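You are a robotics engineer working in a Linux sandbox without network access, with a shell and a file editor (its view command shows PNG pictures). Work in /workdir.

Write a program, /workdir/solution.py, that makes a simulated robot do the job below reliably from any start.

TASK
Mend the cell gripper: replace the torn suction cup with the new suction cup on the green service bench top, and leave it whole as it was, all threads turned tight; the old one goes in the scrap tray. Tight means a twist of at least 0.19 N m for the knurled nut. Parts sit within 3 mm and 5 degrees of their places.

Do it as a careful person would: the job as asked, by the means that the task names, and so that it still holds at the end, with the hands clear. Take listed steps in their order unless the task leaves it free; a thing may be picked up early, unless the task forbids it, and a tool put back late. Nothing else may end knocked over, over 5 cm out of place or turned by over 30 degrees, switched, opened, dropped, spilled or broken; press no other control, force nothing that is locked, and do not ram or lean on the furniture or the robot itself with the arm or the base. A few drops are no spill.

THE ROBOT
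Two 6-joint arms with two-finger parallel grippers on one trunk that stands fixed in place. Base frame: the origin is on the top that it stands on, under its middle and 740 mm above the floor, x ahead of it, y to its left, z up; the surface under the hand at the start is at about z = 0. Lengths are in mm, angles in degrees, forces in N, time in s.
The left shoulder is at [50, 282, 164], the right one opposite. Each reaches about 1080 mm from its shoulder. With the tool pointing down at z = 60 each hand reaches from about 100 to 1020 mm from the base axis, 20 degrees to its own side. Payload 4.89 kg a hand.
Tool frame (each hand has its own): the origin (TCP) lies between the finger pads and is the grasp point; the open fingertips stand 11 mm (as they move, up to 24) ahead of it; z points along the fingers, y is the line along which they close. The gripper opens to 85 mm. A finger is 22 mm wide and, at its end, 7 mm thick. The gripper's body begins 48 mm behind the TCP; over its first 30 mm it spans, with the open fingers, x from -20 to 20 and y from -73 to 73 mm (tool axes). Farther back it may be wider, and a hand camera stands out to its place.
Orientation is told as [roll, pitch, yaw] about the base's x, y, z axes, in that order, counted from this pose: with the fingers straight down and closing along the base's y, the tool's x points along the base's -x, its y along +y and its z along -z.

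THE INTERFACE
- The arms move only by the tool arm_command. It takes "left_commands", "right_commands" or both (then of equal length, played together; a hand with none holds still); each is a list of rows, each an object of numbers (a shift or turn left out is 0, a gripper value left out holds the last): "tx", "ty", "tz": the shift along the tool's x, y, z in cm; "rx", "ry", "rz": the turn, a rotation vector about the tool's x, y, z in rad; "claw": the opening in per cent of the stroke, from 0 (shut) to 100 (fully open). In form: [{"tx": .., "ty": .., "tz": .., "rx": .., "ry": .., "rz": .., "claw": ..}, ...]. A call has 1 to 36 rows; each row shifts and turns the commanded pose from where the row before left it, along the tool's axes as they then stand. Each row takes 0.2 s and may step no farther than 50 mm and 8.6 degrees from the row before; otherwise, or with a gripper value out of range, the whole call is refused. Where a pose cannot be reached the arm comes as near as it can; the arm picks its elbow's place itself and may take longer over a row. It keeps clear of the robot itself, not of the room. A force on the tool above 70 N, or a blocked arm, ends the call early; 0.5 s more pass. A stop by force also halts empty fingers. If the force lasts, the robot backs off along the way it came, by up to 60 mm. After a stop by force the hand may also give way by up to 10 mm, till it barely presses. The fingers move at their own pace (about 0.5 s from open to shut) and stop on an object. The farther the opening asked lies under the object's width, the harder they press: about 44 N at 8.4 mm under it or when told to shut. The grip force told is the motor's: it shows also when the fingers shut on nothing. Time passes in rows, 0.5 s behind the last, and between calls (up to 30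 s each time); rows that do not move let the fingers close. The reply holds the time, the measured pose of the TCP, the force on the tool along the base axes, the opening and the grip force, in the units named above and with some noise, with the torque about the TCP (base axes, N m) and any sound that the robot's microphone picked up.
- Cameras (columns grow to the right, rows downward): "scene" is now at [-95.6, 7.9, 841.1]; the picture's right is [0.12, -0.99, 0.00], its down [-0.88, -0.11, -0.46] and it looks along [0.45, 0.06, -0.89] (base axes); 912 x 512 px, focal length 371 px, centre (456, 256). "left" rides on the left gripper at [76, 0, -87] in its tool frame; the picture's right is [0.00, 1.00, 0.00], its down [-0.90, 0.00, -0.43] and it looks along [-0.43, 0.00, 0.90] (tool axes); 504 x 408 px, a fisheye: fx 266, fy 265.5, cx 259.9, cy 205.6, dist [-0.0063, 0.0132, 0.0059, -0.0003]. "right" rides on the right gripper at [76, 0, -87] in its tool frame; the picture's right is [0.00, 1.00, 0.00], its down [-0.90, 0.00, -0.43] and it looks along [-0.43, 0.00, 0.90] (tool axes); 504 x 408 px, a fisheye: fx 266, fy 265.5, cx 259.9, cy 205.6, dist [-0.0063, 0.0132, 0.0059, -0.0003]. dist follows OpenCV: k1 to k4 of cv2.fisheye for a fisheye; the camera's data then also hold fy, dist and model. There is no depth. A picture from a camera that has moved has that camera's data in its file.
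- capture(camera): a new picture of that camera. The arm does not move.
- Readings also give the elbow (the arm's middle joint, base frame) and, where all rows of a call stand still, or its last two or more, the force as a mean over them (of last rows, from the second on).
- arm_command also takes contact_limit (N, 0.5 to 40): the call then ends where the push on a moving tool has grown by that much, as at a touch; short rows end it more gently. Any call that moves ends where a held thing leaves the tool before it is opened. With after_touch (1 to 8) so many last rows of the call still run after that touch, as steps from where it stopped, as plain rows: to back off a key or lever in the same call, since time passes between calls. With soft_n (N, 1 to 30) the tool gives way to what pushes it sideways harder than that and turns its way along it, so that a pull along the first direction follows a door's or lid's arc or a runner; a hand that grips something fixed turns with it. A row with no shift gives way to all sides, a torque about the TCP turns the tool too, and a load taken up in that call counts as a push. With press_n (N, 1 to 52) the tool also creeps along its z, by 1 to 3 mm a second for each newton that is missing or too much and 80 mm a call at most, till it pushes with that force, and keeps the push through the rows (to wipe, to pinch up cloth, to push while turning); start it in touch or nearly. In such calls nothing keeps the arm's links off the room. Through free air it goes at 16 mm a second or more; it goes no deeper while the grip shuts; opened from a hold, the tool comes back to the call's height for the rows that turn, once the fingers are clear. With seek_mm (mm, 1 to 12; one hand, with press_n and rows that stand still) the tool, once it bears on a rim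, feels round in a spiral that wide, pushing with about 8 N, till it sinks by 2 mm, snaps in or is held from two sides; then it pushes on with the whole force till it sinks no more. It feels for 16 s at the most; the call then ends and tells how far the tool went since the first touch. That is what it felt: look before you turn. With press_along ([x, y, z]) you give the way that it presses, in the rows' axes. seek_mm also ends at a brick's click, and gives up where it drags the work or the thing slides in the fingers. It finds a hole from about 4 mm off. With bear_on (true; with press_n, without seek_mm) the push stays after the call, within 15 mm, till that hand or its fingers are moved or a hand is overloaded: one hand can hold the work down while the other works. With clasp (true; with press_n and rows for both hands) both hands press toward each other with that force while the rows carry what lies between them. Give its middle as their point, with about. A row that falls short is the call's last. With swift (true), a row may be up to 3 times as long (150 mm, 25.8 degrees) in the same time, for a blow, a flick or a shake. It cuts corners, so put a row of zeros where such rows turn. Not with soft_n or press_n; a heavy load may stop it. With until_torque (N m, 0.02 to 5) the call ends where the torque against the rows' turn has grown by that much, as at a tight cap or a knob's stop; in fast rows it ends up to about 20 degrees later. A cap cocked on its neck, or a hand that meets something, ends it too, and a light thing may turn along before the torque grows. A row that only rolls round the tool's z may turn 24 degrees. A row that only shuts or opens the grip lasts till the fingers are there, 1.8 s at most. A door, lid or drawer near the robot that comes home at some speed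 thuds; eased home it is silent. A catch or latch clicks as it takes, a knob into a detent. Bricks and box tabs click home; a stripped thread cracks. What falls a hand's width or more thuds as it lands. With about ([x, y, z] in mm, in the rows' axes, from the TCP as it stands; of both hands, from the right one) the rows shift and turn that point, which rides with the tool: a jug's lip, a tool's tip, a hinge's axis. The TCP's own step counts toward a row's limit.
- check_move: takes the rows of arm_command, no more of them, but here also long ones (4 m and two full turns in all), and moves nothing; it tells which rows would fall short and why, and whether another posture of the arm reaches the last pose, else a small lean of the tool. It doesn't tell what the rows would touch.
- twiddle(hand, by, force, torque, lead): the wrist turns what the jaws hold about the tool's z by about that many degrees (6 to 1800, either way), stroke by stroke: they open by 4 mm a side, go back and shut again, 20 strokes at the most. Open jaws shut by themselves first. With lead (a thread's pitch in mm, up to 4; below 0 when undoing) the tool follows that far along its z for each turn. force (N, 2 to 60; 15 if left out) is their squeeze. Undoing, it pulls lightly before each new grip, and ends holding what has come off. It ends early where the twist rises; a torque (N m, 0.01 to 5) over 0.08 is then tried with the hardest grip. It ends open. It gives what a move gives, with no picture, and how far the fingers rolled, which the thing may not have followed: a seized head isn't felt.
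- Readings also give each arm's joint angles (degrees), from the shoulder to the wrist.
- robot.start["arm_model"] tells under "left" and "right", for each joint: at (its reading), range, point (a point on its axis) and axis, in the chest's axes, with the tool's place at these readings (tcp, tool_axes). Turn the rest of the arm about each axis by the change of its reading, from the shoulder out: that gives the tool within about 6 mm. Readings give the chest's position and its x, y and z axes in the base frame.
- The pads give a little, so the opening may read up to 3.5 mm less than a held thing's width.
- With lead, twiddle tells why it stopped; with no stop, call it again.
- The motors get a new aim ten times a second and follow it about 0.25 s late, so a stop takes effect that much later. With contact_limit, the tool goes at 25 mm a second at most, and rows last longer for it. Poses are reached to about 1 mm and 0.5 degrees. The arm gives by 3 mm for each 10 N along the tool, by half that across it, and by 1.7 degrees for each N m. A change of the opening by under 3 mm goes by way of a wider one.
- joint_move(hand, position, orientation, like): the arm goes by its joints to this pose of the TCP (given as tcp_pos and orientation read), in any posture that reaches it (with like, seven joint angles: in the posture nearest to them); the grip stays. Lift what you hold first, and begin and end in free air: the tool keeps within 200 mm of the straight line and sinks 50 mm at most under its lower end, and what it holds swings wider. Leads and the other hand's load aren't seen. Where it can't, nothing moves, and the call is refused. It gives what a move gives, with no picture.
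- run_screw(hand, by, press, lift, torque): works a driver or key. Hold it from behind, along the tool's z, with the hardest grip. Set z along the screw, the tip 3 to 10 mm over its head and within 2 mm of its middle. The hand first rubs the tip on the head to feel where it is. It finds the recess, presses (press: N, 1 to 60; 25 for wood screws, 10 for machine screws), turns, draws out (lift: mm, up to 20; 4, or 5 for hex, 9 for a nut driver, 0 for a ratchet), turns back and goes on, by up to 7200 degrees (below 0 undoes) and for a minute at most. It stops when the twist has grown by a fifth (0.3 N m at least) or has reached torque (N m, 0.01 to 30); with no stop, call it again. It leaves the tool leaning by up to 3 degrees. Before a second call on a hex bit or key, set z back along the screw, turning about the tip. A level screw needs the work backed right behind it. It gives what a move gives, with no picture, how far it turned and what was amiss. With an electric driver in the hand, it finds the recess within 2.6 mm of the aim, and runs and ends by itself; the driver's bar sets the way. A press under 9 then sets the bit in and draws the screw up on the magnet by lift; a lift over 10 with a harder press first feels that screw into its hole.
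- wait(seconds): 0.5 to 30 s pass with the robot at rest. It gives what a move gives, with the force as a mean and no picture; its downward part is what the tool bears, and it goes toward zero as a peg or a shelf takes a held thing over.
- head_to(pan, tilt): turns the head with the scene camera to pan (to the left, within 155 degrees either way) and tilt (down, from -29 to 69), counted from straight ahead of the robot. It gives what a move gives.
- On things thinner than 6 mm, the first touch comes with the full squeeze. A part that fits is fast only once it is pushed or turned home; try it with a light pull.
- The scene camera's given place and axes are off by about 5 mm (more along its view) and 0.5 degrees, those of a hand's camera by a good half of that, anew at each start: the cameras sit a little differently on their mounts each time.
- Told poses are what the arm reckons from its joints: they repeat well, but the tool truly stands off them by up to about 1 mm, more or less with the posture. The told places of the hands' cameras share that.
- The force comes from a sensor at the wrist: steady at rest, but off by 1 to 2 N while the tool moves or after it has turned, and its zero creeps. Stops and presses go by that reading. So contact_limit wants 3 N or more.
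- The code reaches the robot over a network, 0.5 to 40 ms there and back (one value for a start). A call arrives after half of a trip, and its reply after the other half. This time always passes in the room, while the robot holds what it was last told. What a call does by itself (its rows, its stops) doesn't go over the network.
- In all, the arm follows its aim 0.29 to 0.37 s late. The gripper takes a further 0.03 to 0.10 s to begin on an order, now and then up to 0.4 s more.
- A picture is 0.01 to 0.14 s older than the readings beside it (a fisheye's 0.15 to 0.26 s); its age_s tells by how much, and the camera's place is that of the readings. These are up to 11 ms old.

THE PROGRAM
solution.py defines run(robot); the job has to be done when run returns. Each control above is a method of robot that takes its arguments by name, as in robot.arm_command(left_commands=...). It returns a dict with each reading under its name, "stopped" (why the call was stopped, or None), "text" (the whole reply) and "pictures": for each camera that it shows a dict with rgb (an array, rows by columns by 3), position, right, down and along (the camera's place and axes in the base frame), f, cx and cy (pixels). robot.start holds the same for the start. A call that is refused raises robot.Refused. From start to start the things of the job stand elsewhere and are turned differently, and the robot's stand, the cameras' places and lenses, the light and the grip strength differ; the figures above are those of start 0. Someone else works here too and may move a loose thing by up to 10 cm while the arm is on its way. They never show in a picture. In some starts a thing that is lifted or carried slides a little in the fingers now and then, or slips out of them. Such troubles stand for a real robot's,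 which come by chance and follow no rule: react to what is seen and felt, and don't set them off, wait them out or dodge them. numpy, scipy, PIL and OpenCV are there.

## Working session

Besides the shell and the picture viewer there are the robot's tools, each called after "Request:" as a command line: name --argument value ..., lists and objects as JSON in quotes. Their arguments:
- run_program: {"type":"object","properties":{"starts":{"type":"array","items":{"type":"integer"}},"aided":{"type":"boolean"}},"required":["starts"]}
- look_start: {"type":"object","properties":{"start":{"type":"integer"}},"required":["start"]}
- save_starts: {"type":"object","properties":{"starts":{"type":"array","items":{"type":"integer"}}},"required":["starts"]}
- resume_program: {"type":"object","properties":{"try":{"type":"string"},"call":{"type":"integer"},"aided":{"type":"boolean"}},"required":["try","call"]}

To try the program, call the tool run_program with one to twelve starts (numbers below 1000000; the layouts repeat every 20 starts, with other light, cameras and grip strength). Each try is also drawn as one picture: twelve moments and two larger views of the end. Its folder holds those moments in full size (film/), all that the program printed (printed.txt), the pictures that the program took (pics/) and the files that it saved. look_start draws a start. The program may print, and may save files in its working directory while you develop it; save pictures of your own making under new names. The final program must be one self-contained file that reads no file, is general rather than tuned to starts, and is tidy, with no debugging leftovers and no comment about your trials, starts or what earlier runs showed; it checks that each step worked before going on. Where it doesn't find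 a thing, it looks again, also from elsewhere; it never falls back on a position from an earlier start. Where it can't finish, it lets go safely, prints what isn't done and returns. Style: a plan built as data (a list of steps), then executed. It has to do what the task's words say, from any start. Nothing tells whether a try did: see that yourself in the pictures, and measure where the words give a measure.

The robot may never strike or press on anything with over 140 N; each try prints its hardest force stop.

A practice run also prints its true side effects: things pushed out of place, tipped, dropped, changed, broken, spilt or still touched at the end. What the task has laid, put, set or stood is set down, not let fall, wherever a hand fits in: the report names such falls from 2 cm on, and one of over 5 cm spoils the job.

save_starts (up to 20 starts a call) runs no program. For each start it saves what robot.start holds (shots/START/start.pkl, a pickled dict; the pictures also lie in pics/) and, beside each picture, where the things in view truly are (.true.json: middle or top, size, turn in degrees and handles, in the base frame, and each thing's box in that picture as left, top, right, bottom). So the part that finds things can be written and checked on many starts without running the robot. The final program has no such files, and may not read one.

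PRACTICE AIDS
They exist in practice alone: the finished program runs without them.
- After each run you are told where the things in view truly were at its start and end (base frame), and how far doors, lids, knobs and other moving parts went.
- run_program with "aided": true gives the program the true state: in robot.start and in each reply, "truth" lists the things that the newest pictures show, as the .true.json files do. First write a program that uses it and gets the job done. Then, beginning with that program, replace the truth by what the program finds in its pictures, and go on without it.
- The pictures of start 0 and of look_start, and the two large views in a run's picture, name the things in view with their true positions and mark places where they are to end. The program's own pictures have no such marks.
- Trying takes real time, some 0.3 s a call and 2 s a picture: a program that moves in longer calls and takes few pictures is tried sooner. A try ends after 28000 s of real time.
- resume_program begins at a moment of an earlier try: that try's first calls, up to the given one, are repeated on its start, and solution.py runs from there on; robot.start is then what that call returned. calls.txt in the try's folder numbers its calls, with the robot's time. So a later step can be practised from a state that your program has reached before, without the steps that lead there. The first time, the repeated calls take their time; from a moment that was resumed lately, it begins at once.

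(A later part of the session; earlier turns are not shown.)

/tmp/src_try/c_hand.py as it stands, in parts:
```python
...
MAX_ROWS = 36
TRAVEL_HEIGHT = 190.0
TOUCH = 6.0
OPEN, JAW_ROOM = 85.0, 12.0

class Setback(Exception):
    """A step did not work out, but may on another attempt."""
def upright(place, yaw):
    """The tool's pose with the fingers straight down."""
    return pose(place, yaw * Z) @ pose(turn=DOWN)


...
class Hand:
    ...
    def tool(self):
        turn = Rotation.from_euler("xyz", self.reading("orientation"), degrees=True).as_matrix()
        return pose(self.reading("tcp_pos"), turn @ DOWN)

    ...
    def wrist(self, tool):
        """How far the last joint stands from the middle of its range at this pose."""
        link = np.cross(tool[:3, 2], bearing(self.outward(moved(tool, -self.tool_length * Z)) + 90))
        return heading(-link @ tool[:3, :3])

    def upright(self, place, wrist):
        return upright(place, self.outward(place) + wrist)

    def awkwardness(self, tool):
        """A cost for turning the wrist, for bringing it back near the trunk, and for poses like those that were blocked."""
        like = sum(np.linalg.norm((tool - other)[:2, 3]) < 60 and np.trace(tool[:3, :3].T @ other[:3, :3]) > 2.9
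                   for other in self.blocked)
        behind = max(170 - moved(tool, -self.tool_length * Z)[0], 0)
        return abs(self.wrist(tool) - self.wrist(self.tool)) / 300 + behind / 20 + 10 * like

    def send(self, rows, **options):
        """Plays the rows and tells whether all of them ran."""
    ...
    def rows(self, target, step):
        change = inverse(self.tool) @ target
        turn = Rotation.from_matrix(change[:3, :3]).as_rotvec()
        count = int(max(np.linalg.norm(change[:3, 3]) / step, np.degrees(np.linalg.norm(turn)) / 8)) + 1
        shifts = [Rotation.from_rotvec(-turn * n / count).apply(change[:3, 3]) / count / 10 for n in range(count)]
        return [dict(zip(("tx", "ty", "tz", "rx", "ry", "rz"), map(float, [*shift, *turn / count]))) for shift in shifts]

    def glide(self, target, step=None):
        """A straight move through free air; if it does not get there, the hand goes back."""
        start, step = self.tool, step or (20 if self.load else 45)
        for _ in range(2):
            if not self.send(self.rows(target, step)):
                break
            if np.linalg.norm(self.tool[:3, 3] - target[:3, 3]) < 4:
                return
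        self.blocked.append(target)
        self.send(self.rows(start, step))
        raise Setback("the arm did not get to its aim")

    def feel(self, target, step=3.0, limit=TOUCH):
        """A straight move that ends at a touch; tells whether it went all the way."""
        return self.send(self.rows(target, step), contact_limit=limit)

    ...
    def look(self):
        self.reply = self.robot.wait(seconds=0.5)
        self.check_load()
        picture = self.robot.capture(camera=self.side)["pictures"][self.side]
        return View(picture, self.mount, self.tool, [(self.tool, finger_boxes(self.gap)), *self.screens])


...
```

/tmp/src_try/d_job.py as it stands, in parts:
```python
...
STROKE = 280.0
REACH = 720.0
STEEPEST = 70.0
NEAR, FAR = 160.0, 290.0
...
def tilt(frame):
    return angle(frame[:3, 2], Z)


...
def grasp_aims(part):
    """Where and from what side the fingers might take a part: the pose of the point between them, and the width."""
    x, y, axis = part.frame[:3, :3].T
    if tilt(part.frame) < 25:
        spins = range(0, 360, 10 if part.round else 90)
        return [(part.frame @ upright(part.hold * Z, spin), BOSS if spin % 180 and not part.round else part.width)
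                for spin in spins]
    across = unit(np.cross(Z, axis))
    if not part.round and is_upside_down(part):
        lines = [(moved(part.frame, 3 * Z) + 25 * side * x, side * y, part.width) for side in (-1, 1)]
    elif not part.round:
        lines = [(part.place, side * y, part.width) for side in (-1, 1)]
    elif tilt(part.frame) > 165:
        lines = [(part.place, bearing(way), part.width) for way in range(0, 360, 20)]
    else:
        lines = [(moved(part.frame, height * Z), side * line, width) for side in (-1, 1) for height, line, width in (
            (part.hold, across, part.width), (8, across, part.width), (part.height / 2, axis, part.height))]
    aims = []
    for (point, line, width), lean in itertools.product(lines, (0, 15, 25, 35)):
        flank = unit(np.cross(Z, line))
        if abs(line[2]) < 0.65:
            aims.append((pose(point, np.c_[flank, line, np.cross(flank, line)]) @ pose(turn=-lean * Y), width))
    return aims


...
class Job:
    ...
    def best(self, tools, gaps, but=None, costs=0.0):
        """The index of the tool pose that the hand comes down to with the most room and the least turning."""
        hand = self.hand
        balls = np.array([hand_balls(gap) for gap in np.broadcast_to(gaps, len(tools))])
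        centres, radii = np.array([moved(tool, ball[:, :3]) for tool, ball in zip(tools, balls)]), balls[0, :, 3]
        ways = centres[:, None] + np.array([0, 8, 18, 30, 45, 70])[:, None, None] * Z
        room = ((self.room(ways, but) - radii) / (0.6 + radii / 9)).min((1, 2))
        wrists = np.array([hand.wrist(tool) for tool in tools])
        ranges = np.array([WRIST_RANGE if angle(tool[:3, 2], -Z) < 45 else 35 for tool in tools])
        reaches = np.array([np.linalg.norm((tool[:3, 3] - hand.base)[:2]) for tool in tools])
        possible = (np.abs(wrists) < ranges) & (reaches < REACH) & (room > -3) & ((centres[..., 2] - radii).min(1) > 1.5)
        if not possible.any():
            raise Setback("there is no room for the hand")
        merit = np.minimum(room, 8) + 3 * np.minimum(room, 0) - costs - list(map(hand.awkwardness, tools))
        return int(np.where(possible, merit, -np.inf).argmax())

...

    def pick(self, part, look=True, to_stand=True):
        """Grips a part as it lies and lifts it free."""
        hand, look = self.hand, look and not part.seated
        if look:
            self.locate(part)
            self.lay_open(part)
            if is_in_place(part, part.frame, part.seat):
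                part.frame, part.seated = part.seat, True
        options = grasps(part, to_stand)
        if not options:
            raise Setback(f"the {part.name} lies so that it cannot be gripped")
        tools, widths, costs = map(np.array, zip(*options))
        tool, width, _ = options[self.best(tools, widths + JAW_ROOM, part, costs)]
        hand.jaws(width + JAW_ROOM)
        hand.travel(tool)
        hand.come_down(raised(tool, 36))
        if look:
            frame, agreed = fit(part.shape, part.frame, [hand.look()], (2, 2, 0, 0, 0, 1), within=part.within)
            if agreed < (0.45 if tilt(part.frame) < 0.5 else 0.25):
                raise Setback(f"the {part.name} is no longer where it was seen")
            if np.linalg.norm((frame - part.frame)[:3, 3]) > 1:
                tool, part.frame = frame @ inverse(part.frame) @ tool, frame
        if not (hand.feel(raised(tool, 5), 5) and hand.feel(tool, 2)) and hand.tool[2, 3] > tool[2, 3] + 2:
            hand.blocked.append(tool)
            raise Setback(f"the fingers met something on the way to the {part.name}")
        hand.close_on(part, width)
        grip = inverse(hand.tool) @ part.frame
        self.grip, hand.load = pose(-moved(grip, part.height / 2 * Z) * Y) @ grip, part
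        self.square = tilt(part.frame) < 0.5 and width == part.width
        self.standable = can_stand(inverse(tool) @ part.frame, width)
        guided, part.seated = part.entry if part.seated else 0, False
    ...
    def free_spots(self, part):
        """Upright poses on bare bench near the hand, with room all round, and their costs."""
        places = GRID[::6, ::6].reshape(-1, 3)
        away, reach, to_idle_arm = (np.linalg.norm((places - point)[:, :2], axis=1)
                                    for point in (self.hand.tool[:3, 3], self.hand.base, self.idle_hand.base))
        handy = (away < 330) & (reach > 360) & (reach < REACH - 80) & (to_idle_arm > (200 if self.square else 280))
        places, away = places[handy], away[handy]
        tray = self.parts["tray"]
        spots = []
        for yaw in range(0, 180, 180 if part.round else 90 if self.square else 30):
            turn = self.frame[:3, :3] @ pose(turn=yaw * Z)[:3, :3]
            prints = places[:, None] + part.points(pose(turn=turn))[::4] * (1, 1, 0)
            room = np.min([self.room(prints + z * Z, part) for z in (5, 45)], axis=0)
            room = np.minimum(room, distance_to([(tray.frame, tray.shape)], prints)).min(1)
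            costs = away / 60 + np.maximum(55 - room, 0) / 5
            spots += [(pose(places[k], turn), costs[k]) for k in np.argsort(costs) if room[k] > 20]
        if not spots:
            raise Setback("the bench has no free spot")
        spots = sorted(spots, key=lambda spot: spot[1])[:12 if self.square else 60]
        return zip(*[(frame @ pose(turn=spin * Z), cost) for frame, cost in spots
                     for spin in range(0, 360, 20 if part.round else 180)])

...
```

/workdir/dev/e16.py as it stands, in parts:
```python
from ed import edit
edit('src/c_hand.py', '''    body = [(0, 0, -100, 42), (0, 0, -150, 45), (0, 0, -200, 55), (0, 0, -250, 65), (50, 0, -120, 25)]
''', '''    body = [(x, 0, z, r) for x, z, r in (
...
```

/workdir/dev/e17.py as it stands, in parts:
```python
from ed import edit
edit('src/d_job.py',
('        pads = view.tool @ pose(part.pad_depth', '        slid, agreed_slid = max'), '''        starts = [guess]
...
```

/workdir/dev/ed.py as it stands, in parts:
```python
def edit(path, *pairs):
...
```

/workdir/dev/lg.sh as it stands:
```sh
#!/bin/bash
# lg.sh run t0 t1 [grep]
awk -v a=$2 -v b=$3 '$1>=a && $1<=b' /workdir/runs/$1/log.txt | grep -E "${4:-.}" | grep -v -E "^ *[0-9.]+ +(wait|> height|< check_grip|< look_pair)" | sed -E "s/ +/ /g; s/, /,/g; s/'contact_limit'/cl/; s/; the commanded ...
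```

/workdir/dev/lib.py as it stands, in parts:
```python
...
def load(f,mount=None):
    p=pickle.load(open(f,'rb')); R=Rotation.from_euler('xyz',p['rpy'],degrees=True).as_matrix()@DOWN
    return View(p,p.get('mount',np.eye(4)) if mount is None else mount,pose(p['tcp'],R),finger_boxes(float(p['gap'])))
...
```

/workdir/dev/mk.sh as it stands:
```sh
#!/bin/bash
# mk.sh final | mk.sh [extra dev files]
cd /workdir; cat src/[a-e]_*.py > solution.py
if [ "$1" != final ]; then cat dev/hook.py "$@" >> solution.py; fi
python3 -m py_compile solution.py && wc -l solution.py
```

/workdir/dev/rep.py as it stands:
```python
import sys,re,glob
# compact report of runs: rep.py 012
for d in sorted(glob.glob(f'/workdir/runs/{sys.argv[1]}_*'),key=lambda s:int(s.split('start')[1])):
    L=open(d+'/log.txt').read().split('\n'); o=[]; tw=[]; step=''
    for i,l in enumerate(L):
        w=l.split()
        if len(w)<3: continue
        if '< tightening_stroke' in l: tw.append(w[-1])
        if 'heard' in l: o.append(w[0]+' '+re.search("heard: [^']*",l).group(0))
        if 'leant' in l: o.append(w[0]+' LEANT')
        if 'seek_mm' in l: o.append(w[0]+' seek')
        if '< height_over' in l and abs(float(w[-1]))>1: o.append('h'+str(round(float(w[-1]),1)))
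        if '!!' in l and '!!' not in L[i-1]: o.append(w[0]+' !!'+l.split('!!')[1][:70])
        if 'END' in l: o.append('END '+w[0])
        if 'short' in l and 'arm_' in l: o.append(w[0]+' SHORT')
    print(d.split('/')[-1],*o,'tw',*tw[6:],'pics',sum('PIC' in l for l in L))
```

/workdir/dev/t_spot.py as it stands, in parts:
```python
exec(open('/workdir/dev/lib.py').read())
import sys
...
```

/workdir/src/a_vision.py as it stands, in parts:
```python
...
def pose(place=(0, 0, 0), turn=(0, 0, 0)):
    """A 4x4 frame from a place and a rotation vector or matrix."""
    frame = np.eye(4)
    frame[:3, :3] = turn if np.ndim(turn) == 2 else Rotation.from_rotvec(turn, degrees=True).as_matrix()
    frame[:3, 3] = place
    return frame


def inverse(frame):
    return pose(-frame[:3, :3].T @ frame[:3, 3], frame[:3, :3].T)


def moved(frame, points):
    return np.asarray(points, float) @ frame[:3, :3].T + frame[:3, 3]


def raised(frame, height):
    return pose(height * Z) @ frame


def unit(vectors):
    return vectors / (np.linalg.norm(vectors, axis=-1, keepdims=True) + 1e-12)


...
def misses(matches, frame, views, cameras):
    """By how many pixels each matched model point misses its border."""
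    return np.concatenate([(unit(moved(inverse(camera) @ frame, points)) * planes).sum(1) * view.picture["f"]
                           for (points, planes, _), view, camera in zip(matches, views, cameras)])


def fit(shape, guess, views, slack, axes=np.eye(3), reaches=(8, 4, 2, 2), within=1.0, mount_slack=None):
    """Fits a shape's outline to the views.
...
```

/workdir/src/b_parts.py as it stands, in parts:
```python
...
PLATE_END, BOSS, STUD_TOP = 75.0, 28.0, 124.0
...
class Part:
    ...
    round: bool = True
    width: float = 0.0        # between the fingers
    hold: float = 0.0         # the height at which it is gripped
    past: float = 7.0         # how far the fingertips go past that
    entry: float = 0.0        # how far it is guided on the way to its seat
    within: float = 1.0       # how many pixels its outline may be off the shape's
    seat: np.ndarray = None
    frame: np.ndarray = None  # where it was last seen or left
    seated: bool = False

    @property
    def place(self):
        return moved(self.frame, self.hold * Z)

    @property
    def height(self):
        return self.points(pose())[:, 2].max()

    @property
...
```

```bash
cd /workdir && cat dev/ed.py dev/hook.py dev/rs.sh && ls dev shots | head -80 && python3 -c "
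import pickle,numpy as np
s=pickle.load(open('shots/16/start.pkl','rb'))
m=s['arm_model']['left']
print(np.array(m['point']),s['chest position'],m['tcp'])
"; grep SAVED runs/029_start109/log.txt runs/029_start111/log.txt runs/029_start119/log.txt
```

```text
def edit(path, *pairs):
    s = open('/workdir/' + path).read()
    for a, b in zip(pairs[::2], pairs[1::2]):
        if isinstance(a, tuple):
            i = s.index(a[0]); j = s.index(a[1], i) if a[1] else len(s); s = s[:i] + b + s[j:]
        else:
            assert s.count(a) == 1, (s.count(a), a)
            s = s.replace(a, b)
    open('/workdir/' + path, 'w').write(s)


# ======================= DEV HOOK (not part of the final program)
import pickle, functools, traceback, time as _time
np.set_printoptions(suppress=True, precision=1, linewidth=250)
_L = open('log.txt', 'w'); _S = dict(n=0, job=None, depth=0, t=0, truth=None)
def log(*a): print('%6.1f' % _S['t'], ' ' * _S['depth'], *a, file=_L, flush=True)
def _fmt(x):
    if isinstance(x, Part): return x.name
    if isinstance(x, np.ndarray) and x.shape == (4, 4): return '<%s tilt %.1f yaw %.1f>' % (x[:3, 3], tilt(x), heading(x[:3, 0]))
    if isinstance(x, (tuple, list)): return '(' + ','.join(map(_fmt, x)) + ')' if len(x) < 7 and not any(isinstance(y, (Box, Rod, View, dict)) for y in x) else '[%d]' % len(x)
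    if isinstance(x, (float, np.floating)): return '%.3g' % x
    return str(x)[:30] if not isinstance(x, (Job, View)) and np.size(x) < 4 else '.'
def _wrap(f):
    @functools.wraps(f)
    def g(*a, **k):
        log('>', f.__name__, *map(_fmt, a)); _S['depth'] += 1
        try: r = f(*a, **k)
        except Exception as e: log('!!', f.__name__, repr(e)); raise
        finally: _S['depth'] -= 1
        if r is not None: log('<', f.__name__, _fmt(r))
        if f.__name__ in ('pick', 'check_grip'): log('  GRIP', _fmt(_S['job'].grip))
        return r
    return g
for _n in 'look_pair spot locate pick check_grip carry lower height_over release stand_aside swing_down nudge draw_out tightening_stroke'.split():
    if hasattr(Job, _n): setattr(Job, _n, _wrap(getattr(Job, _n)))
def _saving(f, n):
    @functools.wraps(f)
    def g(j, *a):
        rs = j.robot; j.robot = j.hand.robot = j.idle_hand.robot = None
        import copy, io
        class P(pickle.Pickler):
            def reducer_override(s, o):
                return (eval, ('__import__("builtins")._G[%r]' % o.__name__,)) if isinstance(o, type) and o in (Job, Hand, Part, Box, Rod, View, Bench) else NotImplemented
        if n > 3: j.survey = []
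        if n > 3: P(open('job%d.pkl' % _S['calls'], 'wb')).dump((n, j))
        j.robot = j.hand.robot = j.idle_hand.robot = rs; log('SAVED', _S['calls'], f.__name__, *a)
        return f(j, *a)
    return g
import builtins; builtins._G = globals(); _S['calls'] = 0
PLAN = [(t, _saving(_wrap(f), n), *a) for n, (t, f, *a) in enumerate(PLAN)]
_fit = fit
def fit(shape, guess, views, slack, *a, **k):
    r = _fit(shape, guess, views, slack, *a, **k); log('fit', len(views), _fmt(slack), _fmt(r)); return r
OLD_EDGE = 25
_init = Job.__init__
def _i(s, r):
    _S['job'] = s
    if 'RESUMES' not in globals(): return _init(s, r)
    RESUME = RESUMES[min(RESUMES, key=lambda t: abs(t - r.start['time']))]
    import base64, zlib
    n, j = pickle.loads(zlib.decompress(base64.b64decode(RESUME[1]))); s.__dict__ = j.__dict__; _S['calls'] = RESUME[0]; del PLAN[:n]
    s.robot = s.hand.robot = s.idle_hand.robot = r
    s.hand.reply = s.idle_hand.reply = r.wait(seconds=0.5)
    if 'patch' in globals(): patch(s)
    s.hand.blocked = []; s.idle_hand.blocked = []
    if not hasattr(s, 'standable'): s.standable = True; s.bench.to_edge = s.bench.to_edge - OLD_EDGE
    for name, new in make_parts().items():
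        for k, v in new.__dict__.items():
            if k not in ('seat', 'frame', 'seated'): setattr(s.parts[name], k, v)
Job.__init__ = _i
class _Count:
    def __init__(s, r): s.r = r; s.start = r.start
    def __getattr__(s, name): _S['calls'] += 1; return getattr(s.r, name)
class _Robot:
    def __init__(s, r): s.r = r; s.start = r.start; s.Refused = r.Refused
    def __getattr__(s, name):
        def call(**k):
            if 'inject' in globals(): inject(_Count(s.r), name, k)
            _S['calls'] += 1
            l = getattr(s.r, name)(**k); _S['t'] = l.get('time', _S['t']); j = _S['job']
            if name == 'capture':
                h = j.hand if k['camera'] != 'right' else j.idle_hand; p = dict(l['pictures'][k['camera']]); _S['n'] += 1; _S['truth'] = l.get('truth')
                p.update(tcp=h.tool[:3, 3], rpy=h.reading('orientation'), gap=h.gap, truth=l.get('truth'), mount=h.mount, frame=j.frame, grip=j.grip)
                pickle.dump(p, open('v%03d.pkl' % _S['n'], 'wb'))
                T = [o for o in l.get('truth') or [] if 'centre' in o and o['name'][:4] in ('suct','torn','reta','knur','scra') and not (o['name'] == 'suction cup' and j.frame is not None and any(np.linalg.norm(moved(j.frame, (x, 0, 90)) - o['centre']) < 4 for x in j.sound_cups))]
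                log('PIC v%03d' % _S['n'], '; '.join('%s %s t%s y%s' % (o['name'][:4], [int(c) for c in o['centre']], o['tilt'], o['yaw']) for o in T))
            else:
                sd = 'right' if 'right_commands' in k or k.get('hand') == 'right' else 'left'
                extra = [x for x in l['text'].split('\n') if not x.startswith(('time', 'left_', 'right_', 'chest', 'head', 'right joints', 'left joints', 'stops so'))]
                log(' ', name[:4], sd[0], len(k.get(sd + '_commands', [])), {a: b for a, b in k.items() if 'comm' not in a} or '', *[l.get(sd + '_' + q) for q in ('tcp_pos', 'orientation', 'force', 'ft_torque', 'finger_gap', 'gripper_force')], extra or '')
            return l
        return call
_run = run
def run(robot):
    t = _time.process_time()
    try: _run(_Robot(robot))
    except Exception: log(traceback.format_exc()); print(traceback.format_exc()[-600:])
    log('END cpu', _time.process_time() - t)
#!/bin/bash
# rs.sh run:call[:jobrun:jobcall] ...  : build for resume_program ; extra dev files in $EXTRA
cd /workdir; python3 - "$@" > /tmp/resume.py <<'PY'
import base64,zlib,sys
R={}
for a in sys.argv[1:]:
    a=a.split(':'); run,call=a[:2]; jr,jc=a[2:] or a
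    t=[float(l.split()[1]) for l in open(f'runs/{run}/calls.txt') if l.split()[0]==call][0]
    R[t]=(int(call),base64.b64encode(zlib.compress(open(f'runs/{jr}/job{jc}.pkl','rb').read())))
print('RESUMES = %r' % R)
PY
dev/mk.sh /tmp/resume.py $EXTRA
dev:
base.py
crop.py
drops.py
e1.py
e10.py
e11.py
e12.py
e13.py
e14.py
e15.py
e16.py
e17.py
e2.py
e3.py
e4.py
e5.py
e6.py
e7.py
e8.py
e9.py
ed.py
hook.py
inj.py
lg.sh
lib.py
mk.sh
models.py
ov.py
rep.py
rs.sh
sheet.py
t1.py
t2.py
t_dims.py
t_fix.py
t_grasp.py
t_hand.py
t_reach.py
t_room.py
t_spot.py
t_swing.py
t_tray.py
tw.py

shots:
0
1
10
11
12
13
14
15
16
17
18
19
2
3
4
5
6
7
8
9
[[ 60.  420.    0. ]
 [  3.5 294.1   0. ]
 [  3.5 294.1   0. ]
 [162.1 366.6 409.2]
 [519.2 206.4 430.9]
 [467.2  90.5 430.9]
 [558.4  49.6 330.8]] [-0.1, 0.2, 164.0] [558.3, 49.6, 188.8]
runs/029_start109/log.txt:   0.0  SAVED 0 clear_idle_hand
runs/029_start109/log.txt:   1.9  SAVED 1 find_cell_gripper
runs/029_start109/log.txt:   4.7  SAVED 4 measure_cell_gripper
runs/029_start109/log.txt:  27.4  SAVED 28 map_bench
runs/029_start109/log.txt:  36.8  SAVED 37 unscrew nut
runs/029_start109/log.txt: 132.7  SAVED 83 set_aside nut
runs/029_start109/log.txt: 151.0  SAVED 93 set_aside plate
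runs/029_start109/log.txt: 173.6  SAVED 108 set_aside plate
runs/029_start109/log.txt: 183.4  SAVED 117 scrap torn cup
runs/029_start109/log.txt: 210.8  SAVED 139 scrap torn cup
runs/029_start109/log.txt: 268.0  SAVED 186 seat new cup
runs/029_start109/log.txt: 306.0  SAVED 214 seat new cup
runs/029_start109/log.txt: 312.9  SAVED 222 seat new cup
runs/029_start109/log.txt: 323.6  SAVED 230 seat new cup
runs/029_start109/log.txt: 334.1  SAVED 238 seat new cup
runs/029_start109/log.txt: 344.8  SAVED 246 seat new cup
runs/029_start109/log.txt: 355.6  SAVED 254 seat new cup
runs/029_start109/log.txt: 365.9  SAVED 262 seat new cup
runs/029_start109/log.txt: 376.3  SAVED 270 seat new cup
runs/029_start109/log.txt: 386.7  SAVED 278 seat new cup
runs/029_start109/log.txt: 397.1  SAVED 286 withdraw
runs/029_start111/log.txt:   0.0  SAVED 0 clear_idle_hand
runs/029_start111/log.txt:   2.1  SAVED 1 find_cell_gripper
runs/029_start111/log.txt:   4.9  SAVED 4 measure_cell_gripper
runs/029_start111/log.txt:  27.6  SAVED 28 map_bench
runs/029_start111/log.txt:  37.0  SAVED 37 unscrew nut
runs/029_start111/log.txt: 134.0  SAVED 83 set_aside nut
runs/029_start111/log.txt: 152.3  SAVED 93 set_aside plate
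runs/029_start111/log.txt: 170.7  SAVED 106 set_aside plate
runs/029_start111/log.txt: 211.4  SAVED 144 set_aside plate
runs/029_start111/log.txt: 261.0  SAVED 181 scrap torn cup
runs/029_start111/log.txt: 292.2  SAVED 205 scrap torn cup
runs/029_start111/log.txt: 329.4  SAVED 237 scrap torn cup
runs/029_start111/log.txt: 357.7  SAVED 261 scrap torn cup
runs/029_start111/log.txt: 395.8  SAVED 294 scrap torn cup
runs/029_start111/log.txt: 424.1  SAVED 318 scrap torn cup
runs/029_start111/log.txt: 462.2  SAVED 351 scrap torn cup
runs/029_start111/log.txt: 500.3  SAVED 384 scrap torn cup
runs/029_start111/log.txt: 528.8  SAVED 408 scrap torn cup
runs/029_start111/log.txt: 557.2  SAVED 432 scrap torn cup
runs/029_start111/log.txt: 586.8  SAVED 457 withdraw
runs/029_start119/log.txt:   0.0  SAVED 0 clear_idle_hand
runs/029_start119/log.txt:   1.7  SAVED 1 find_cell_gripper
runs/029_start119/log.txt:   4.5  SAVED 4 measure_cell_gripper
runs/029_start119/log.txt:  26.9  SAVED 28 map_bench
runs/029_start119/log.txt:  36.2  SAVED 37 unscrew nut
runs/029_start119/log.txt: 133.5  SAVED 83 set_aside nut
runs/029_start119/log.txt: 142.8  SAVED 86 set_aside nut
runs/029_start119/log.txt: 150.8  SAVED 95 set_aside plate
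runs/029_start119/log.txt: 186.2  SAVED 114 scrap torn cup
runs/029_start119/log.txt: 214.4  SAVED 137 scrap torn cup
runs/029_start119/log.txt: 323.7  SAVED 234 scrap torn cup
runs/029_start119/log.txt: 431.8  SAVED 327 scrap torn cup
runs/029_start119/log.txt: 538.5  SAVED 423 scrap torn cup
runs/029_start119/log.txt: 626.1  SAVED 493 scrap torn cup
runs/029_start119/log.txt: 766.5  SAVED 615 scrap torn cup
runs/029_start119/log.txt: 930.0  SAVED 763 scrap torn cup
runs/029_start119/log.txt:1091.4  SAVED 911 scrap torn cup
runs/029_start119/log.txt:1227.2  SAVED 1034 scrap torn cup
runs/029_start119/log.txt:1391.7  SAVED 1181 withdraw
```

```bash
cd /workdir && diff -r /tmp/src_028 src; python3 dev/rep.py 029 | cut -c1-260
```

```text
diff -r /tmp/src_028/a_vision.py src/a_vision.py
128c128
<     "brass": (29, 85, 0.42), "green": (115, 170, 0.13), "blue": (200, 245, 0.42),
---
>     "gold": (29, 52, 0.55), "brass": (29, 85, 0.42), "green": (115, 170, 0.13), "blue": (200, 245, 0.42),
diff -r /tmp/src_028/b_parts.py src/b_parts.py
102c102
<     cup = dict(rests=(0, 50, 90), width=13, hold=44, past=15, entry=19)
---
>     cup = dict(rests=(0, 25, 55, 93, 130, 160), width=13, hold=44, past=15, entry=19)
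106c106
<         Part("torn cup", cup_shape("brown"), {"brown": (44, 220), "brass": (19, 330)}, within=1.8, **cup),
---
>         Part("torn cup", cup_shape("brown"), {"brown": (44, 220), "gold": (15, 330)}, within=1.8, **cup),
029_start108 160.0 !! DROP plate [536.4, 38.7, 228.3] 166.1 !! carry Setback('the plate slipped out of the fingers') 192.7 !! DROP torn cup [418.7, -17.4, 160.2] 198.0 !! carry Setback('the torn cup slipped out of the fingers') 278.7 !! DROP new cup [341.2, 25
029_start109 168.8 !! DROP plate [599.8, 92.2, 227.9] 173.6 !! stand_aside Setback('the plate slipped out of the fingers') 206.1 !! DROP torn cup [418.6, -16.1, 144.9] 210.8 !! carry Setback('the torn cup slipped out of the fingers') 300.6 !! DROP new cup [511
029_start110 144.1 !! DROP nut [325.0, 21.0, 189.4] 149.9 !! carry Setback('the nut slipped out of the fingers') 209.8 !! DROP torn cup [416.9, -17.5, 145.2] 214.1 !! carry Setback('the torn cup slipped out of the fingers') 294.8 !! DROP new cup [361.0, 30.2, 
029_start111 163.4 !! DROP plate [417.7, 21.8, 154.9] 170.7 !! pick Setback('the plate slipped out of the fingers') 211.4 !! carry Setback('the plate slipped out of the fingers') 286.1 !! DROP torn cup [417.9, -93.1, 190.1] 292.2 !! carry Setback('the torn cup
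029_start112 163.8 !! DROP plate [395.4, -27.5, 228.3] 170.3 !! carry Setback('the plate slipped out of the fingers') 208.3 !! DROP torn cup [280.2, -194.4, 93.8] 214.4 !! lower Setback('the torn cup slipped out of the fingers') 251.5 !! DROP new cup [356.7, 2
029_start113 205.3 !! DROP torn cup [369.5, -220.3, 135.2] 212.5 !! scrap Setback('the torn cup slipped out of the fingers') 250.9 !! DROP new cup [316.1, 154.2, 212.5] 256.4 !! carry Setback('the new cup slipped out of the fingers') h4.8 h4.8 332.1 !! DROP pl
029_start114 155.2 !! DROP plate [316.9, -27.6, 211.1] 161.1 !! carry Setback('the plate slipped out of the fingers') 245.4 !! DROP torn cup [361.6, -165.3, 80.3] 251.9 !! lower Setback('the torn cup slipped out of the fingers') 283.1 !! DROP new cup [245.8, 8
029_start115 147.7 !! DROP nut [407.9, -51.2, 150.2] 154.4 !! stand_aside Setback('the nut slipped out of the fingers') 177.9 !! pick Setback('the plate slipped out of the fingers') 179.5 !! look_pair Setback('the arm did not get to its aim') 216.3 heard: thud
029_start116 136.3 !! DROP nut [287.9, -76.4, 189.6] 140.9 !! stand_aside Setback('the nut slipped out of the fingers') 168.0 !! DROP plate [288.2, 67.4, 227.8] 172.8 !! stand_aside Setback('the plate slipped out of the fingers') 241.1 !! locate Setback('the t
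029_start117 128.2 !! DROP nut [192.5, 19.8, 171.0] 133.7 !! stand_aside Setback('the nut slipped out of the fingers') 155.8 !! pick Setback('the plate does not lift freely') 228.2 !! DROP plate [407.6, 20.9, 227.8] 233.9 !! carry Setback('the plate slipped ou
029_start118 180.7 !! DROP plate [475.1, -12.2, 228.6] 187.3 !! carry Setback('the plate slipped out of the fingers') 212.2 !! DROP torn cup [367.9, -66.4, 140.5] 218.6 !! pick Setback('the torn cup slipped out of the fingers') h-2.9 305.3 !! DROP new cup [319
029_start119 142.8 !! stand_aside Setback('the nut slipped out of the fingers') 208.7 !! DROP torn cup [316.8, -17.8, 175.1] 214.4 !! carry Setback('the torn cup slipped out of the fingers') 323.7 !! locate Setback('the torn cup is nowhere to be seen') 428.9 S
```

```bash
cd /workdir && grep -h -o "\['[^]]*\]$" runs/029_*/log.txt | sed 's/[0-9.]\+/N/g' | sort | uniq -c | sort -rn | cut -c1-260 | head -20; dev/lg.sh 029_start115 172 182 | cut -c1-330
```

```text
      6 ['stopped in row N (left hand): the held thing left the tool; the commanded pose is now the measured one']
      2 ['left hand out of reach, approached as far as the arm can: row N (row N: the arm would meet the other arm; short by N mm and N degrees)']
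      1 ['heard: thud', 'stopped in row N (left hand): the held thing left the tool; the commanded pose is now the measured one']
 173.2 a 3 {cl: 6.0} [267.3,21.1,116.8] [-0.2,0.1,-89.9] [-1.2,0.1,-0.5] [-0.01,-0.18,-0.01] 44.0 0.0 
 174.9 a 1 [267.8,21.2,117.1] [0.1,0.1,-89.9] [2.1,-0.5,-0.2] [-0.03,-0.12,0.0] 31.9 35.3 
 177.9 a 12 {cl: 15} [267.4,20.7,161.7] [0.0,0.0,-89.9] [0.3,0.0,-0.2] [0.01,0.04,-0.02] 0.0 29.2 
 177.9 !! pick Setback('the plate slipped out of the fingers')
 177.9 !! set_aside Setback('the plate slipped out of the fingers')
 177.9 SAVED 118 set_aside plate
 177.9 > set_aside . plate
 177.9 > locate . plate
 177.9 > look_pair . [267.4 20.7 13. ] 160 .
 178.6 a 1 [267.5,20.7,162.1] [0.0,0.1,-89.9] [-0.2,-0.4,0.5] [0.07,-0.03,0.0] 0.0 29.4 ['stopped in row 1 : the held thing left the tool
 179.5 a 1 [267.4,20.8,161.8] [0.0,0.1,-89.9] [0.3,-0.1,0.4] [0.03,0.02,-0.01] 0.0 28.7 
 179.5 !! look_pair Setback('the arm did not get to its aim')
 179.5 !! locate Setback('the arm did not get to its aim')
 179.5 !! set_aside Setback('the arm did not get to its aim')
 179.5 SAVED 120 set_aside plate
 179.5 > set_aside . plate
 179.5 > locate . plate
 179.5 > look_pair . [267.4 20.7 13. ] 160 .
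 180.4 a 1 [267.1,21.2,189.7] [0.1,0.0,-89.9] [-0.2,-1.3,-1.0] [0.2,-0.02,-0.02] 0.0 29.5 
 181.8 a 1 [267.1,21.1,189.5] [0.0,0.1,-89.9] [-0.2,-0.8,-0.8] [0.13,-0.03,-0.01] 85.1 0.1 
```

```bash
cd /workdir && cp /tmp/src_028/a_vision.py /tmp/src_028/b_parts.py src/ && cat > /tmp/e.py <<'EOF'
import sys; sys.path.insert(0, '/workdir/dev')
from ed import edit
edit('src/c_hand.py',
'''    def awkwardness(self, tool):
        """A cost for turning the wrist, for bringing it back near the trunk, and for poses like those that were blocked."""
''', '''    def stretch(self, tool):
        """How far the wrist is from the arm's base before the hand comes down to this pose."""
        over = raised(tool, max(TRAVEL_HEIGHT + 25 - tool[2, 3], 0))
        return np.linalg.norm(moved(over, -self.tool_length * Z) - self.base)

    def awkwardness(self, tool):
        """A cost for turning the wrist, for having it far out or near the trunk, and for poses that were blocked."""
''',
'''        behind = max(170 - moved(tool, -self.tool_length * Z)[0], 0)
        return abs(self.wrist(tool) - self.wrist(self.tool)) / 300 + behind / 20 + 10 * like
''', '''        strain = max(170 - moved(tool, -self.tool_length * Z)[0], self.stretch(tool) - FULL_STRETCH + 60, 0)
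        return abs(self.wrist(tool) - self.wrist(self.tool)) / 300 + strain / 20 + 10 * like
''',
'''TRAVEL_HEIGHT = 190.0
''', '''TRAVEL_HEIGHT = 190.0
FULL_STRETCH = 912.0
''',
'''            if not self.send(self.rows(target, step)):
                break
''', '''            if not self.send(self.rows(target, step)) and "left the tool" not in self.reply["stopped"]:
                break
''')
edit('src/d_job.py',
'REACH = 720.0\n', '',
'''        reaches = np.array([np.linalg.norm((tool[:3, 3] - hand.base)[:2]) for tool in tools])
        possible = (np.abs(wrists) < ranges) & (reaches < REACH) & (room > -3) & ((centres[..., 2] - radii).min(1) > 1.5)
''', '''        possible = (np.abs(wrists) < ranges) & (room > -3) & ((centres[..., 2] - radii).min(1) > 1.5)
        possible &= [hand.stretch(tool) < FULL_STRETCH for tool in tools]
''',
'(reach < REACH - 80)', '(reach < 680)',
('''    x, y, axis = part.frame[:3, :3].T
    if tilt(part.frame) < 25:''', '''    across = unit(np.cross(Z, axis))'''),
'''    x, y, axis = part.frame[:3, :3].T
    spins = range(0, 360, 10 if part.round else 90) if tilt(part.frame) < 25 else ()
    aims = [(part.frame @ upright(part.hold * Z, spin), BOSS if spin % 180 and not part.round else part.width)
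            for spin in spins]
    if tilt(part.frame) < (8 if part.round else 25):
        return aims
''',
'''    aims = []
    for (point''', '''    for (point''',
('''            frame, agreed = fit(part.shape, part.frame, [hand.look()], (2, 2, 0, 0, 0, 1), within=part.within)''',
 '''        if not (hand.feel(raised(tool, 5), 5)'''),
'''            tool = self.glance_at(part) @ tool
''',
'''    def pick(self, part, look=True, to_stand=True):
''', '''    def glance_at(self, part):
        """A last look from just over the part; gives how it has shifted. One missed twice running is only hidden."""
        frame, agreed = fit(part.shape, part.frame, [self.hand.look()], (2, 2, 0, 0, 0, 1), within=part.within)
        shows = agreed > (0.45 if tilt(part.frame) < 0.5 else 0.25)
        part.missed = not shows and not part.missed
        if part.missed:
            raise Setback(f"the {part.name} is no longer where it was seen")
        shift = frame @ inverse(part.frame) if shows and np.linalg.norm((frame - part.frame)[:3, 3]) > 1 else pose()
        part.frame = shift @ part.frame
        return shift

    def pick(self, part, look=True, to_stand=True):
''')
edit('src/b_parts.py', '''    seated: bool = False
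''', '''    seated: bool = False
    missed: bool = False      # whether the last glance failed to show it
''')
EOF
python3 /tmp/e.py && dev/rs.sh 029_start109:222 029_start111:205
```

```text
1471 solution.py
```

Request:
resume_program --try "029_start109" --call 222 --aided true

```text
start 109: the program ran to its end; ended at 771 s after 348 calls; force stops 0; side effects: none; picture: runs/030_start109/film.png
truly, at the start (base frame, mm): suction cup middle [418.0, 59.0, 90.0], turned -90.0 degrees; suction cup middle [418.0, 80.0, 90.0], turned -90.0 degrees; suction cup middle [510.0, 65.0, 26.0], turned 90.0 degrees; suction cup middle [418.0, -37.0, 90.0], turned -90.0 degrees; retaining plate middle [418.0, 21.0, 98.0], turned -90.0 degrees; knurled nut middle [418.0, 21.0, 115.0], turned -90.0 degrees; torn suction cup middle [418.0, -17.0, 90.0], turned -90.0 degrees; grip scrap top [459.0, -123.0, 4.0], turned 96.0 degrees; scrap tray middle [459.0, -123.0, 18.0], turned 96.0 degrees
truly, at the end (base frame, mm): suction cup middle [418.0, 59.0, 90.0], turned -90.0 degrees; suction cup middle [418.0, 80.0, 90.0], turned -90.0 degrees; suction cup middle [419.0, -17.0, 90.0], turned 124.0 degrees; suction cup middle [418.0, -38.0, 90.0], turned -90.0 degrees; retaining plate middle [418.0, 21.0, 98.0], turned -90.0 degrees; knurled nut middle [418.0, 21.0, 115.0], turned -82.0 degrees; torn suction cup middle [460.0, -122.0, 30.0], turned -117.0 degrees; grip scrap top [459.0, -123.0, 4.0], turned 96.0 degrees; scrap tray middle [459.0, -123.0, 18.0], turned 96.0 degrees
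seat the new cup: something is in the way of the new cup
seat the new cup: the new cup slipped out of the fingers
set the nut on its stud: the nut is no longer where it was seen
The cell gripper is mended.
```

Request:
resume_program --try "029_start111" --call 205 --aided true

```text
start 111: the program ran to its end; ended at 729 s after 350 calls; force stops 0; side effects: none; picture: runs/031_start111/film.png
truly, at the start (base frame, mm): suction cup middle [418.0, 59.0, 90.0], turned -90.0 degrees; suction cup middle [418.0, 80.0, 90.0], turned -90.0 degrees; suction cup middle [316.0, -42.0, 26.0], turned 140.0 degrees; suction cup middle [418.0, -37.0, 90.0], turned -90.0 degrees; retaining plate middle [418.0, 21.0, 98.0], turned -90.0 degrees; knurled nut middle [418.0, 21.0, 115.0], turned -90.0 degrees; torn suction cup middle [418.0, -17.0, 90.0], turned -90.0 degrees; grip scrap top [418.0, -169.0, 4.0], turned -90.0 degrees; scrap tray middle [418.0, -169.0, 18.0], turned -90.0 degrees
truly, at the end (base frame, mm): suction cup middle [418.0, 59.0, 90.0], turned -90.0 degrees; suction cup middle [418.0, 79.0, 90.0], turned -90.0 degrees; suction cup middle [418.0, -17.0, 90.0], turned 148.0 degrees; suction cup middle [418.0, -37.0, 90.0], turned -90.0 degrees; retaining plate middle [418.0, 21.0, 98.0], turned -90.0 degrees; knurled nut middle [418.0, 21.0, 115.0], turned -124.0 degrees; torn suction cup middle [419.0, -169.0, 30.0], turned -104.0 degrees; grip scrap top [418.0, -169.0, 4.0], turned -90.0 degrees; scrap tray middle [418.0, -169.0, 18.0], turned -90.0 degrees
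put the torn cup in the scrap tray: the torn cup is no longer where it was seen
set the nut on its stud: the nut slipped out of the fingers
The cell gripper is mended.
```

```bash
cd /workdir && dev/mk.sh && awk 'length>120 {print FILENAME": "FNR": "length}' src/*.py
```

```text
1470 solution.py
src/c_hand.py: 37: 123
src/c_hand.py: 128: 121
src/c_hand.py: 229: 121
src/c_hand.py: 243: 121
src/d_job.py: 85: 122
src/d_job.py: 291: 121
```

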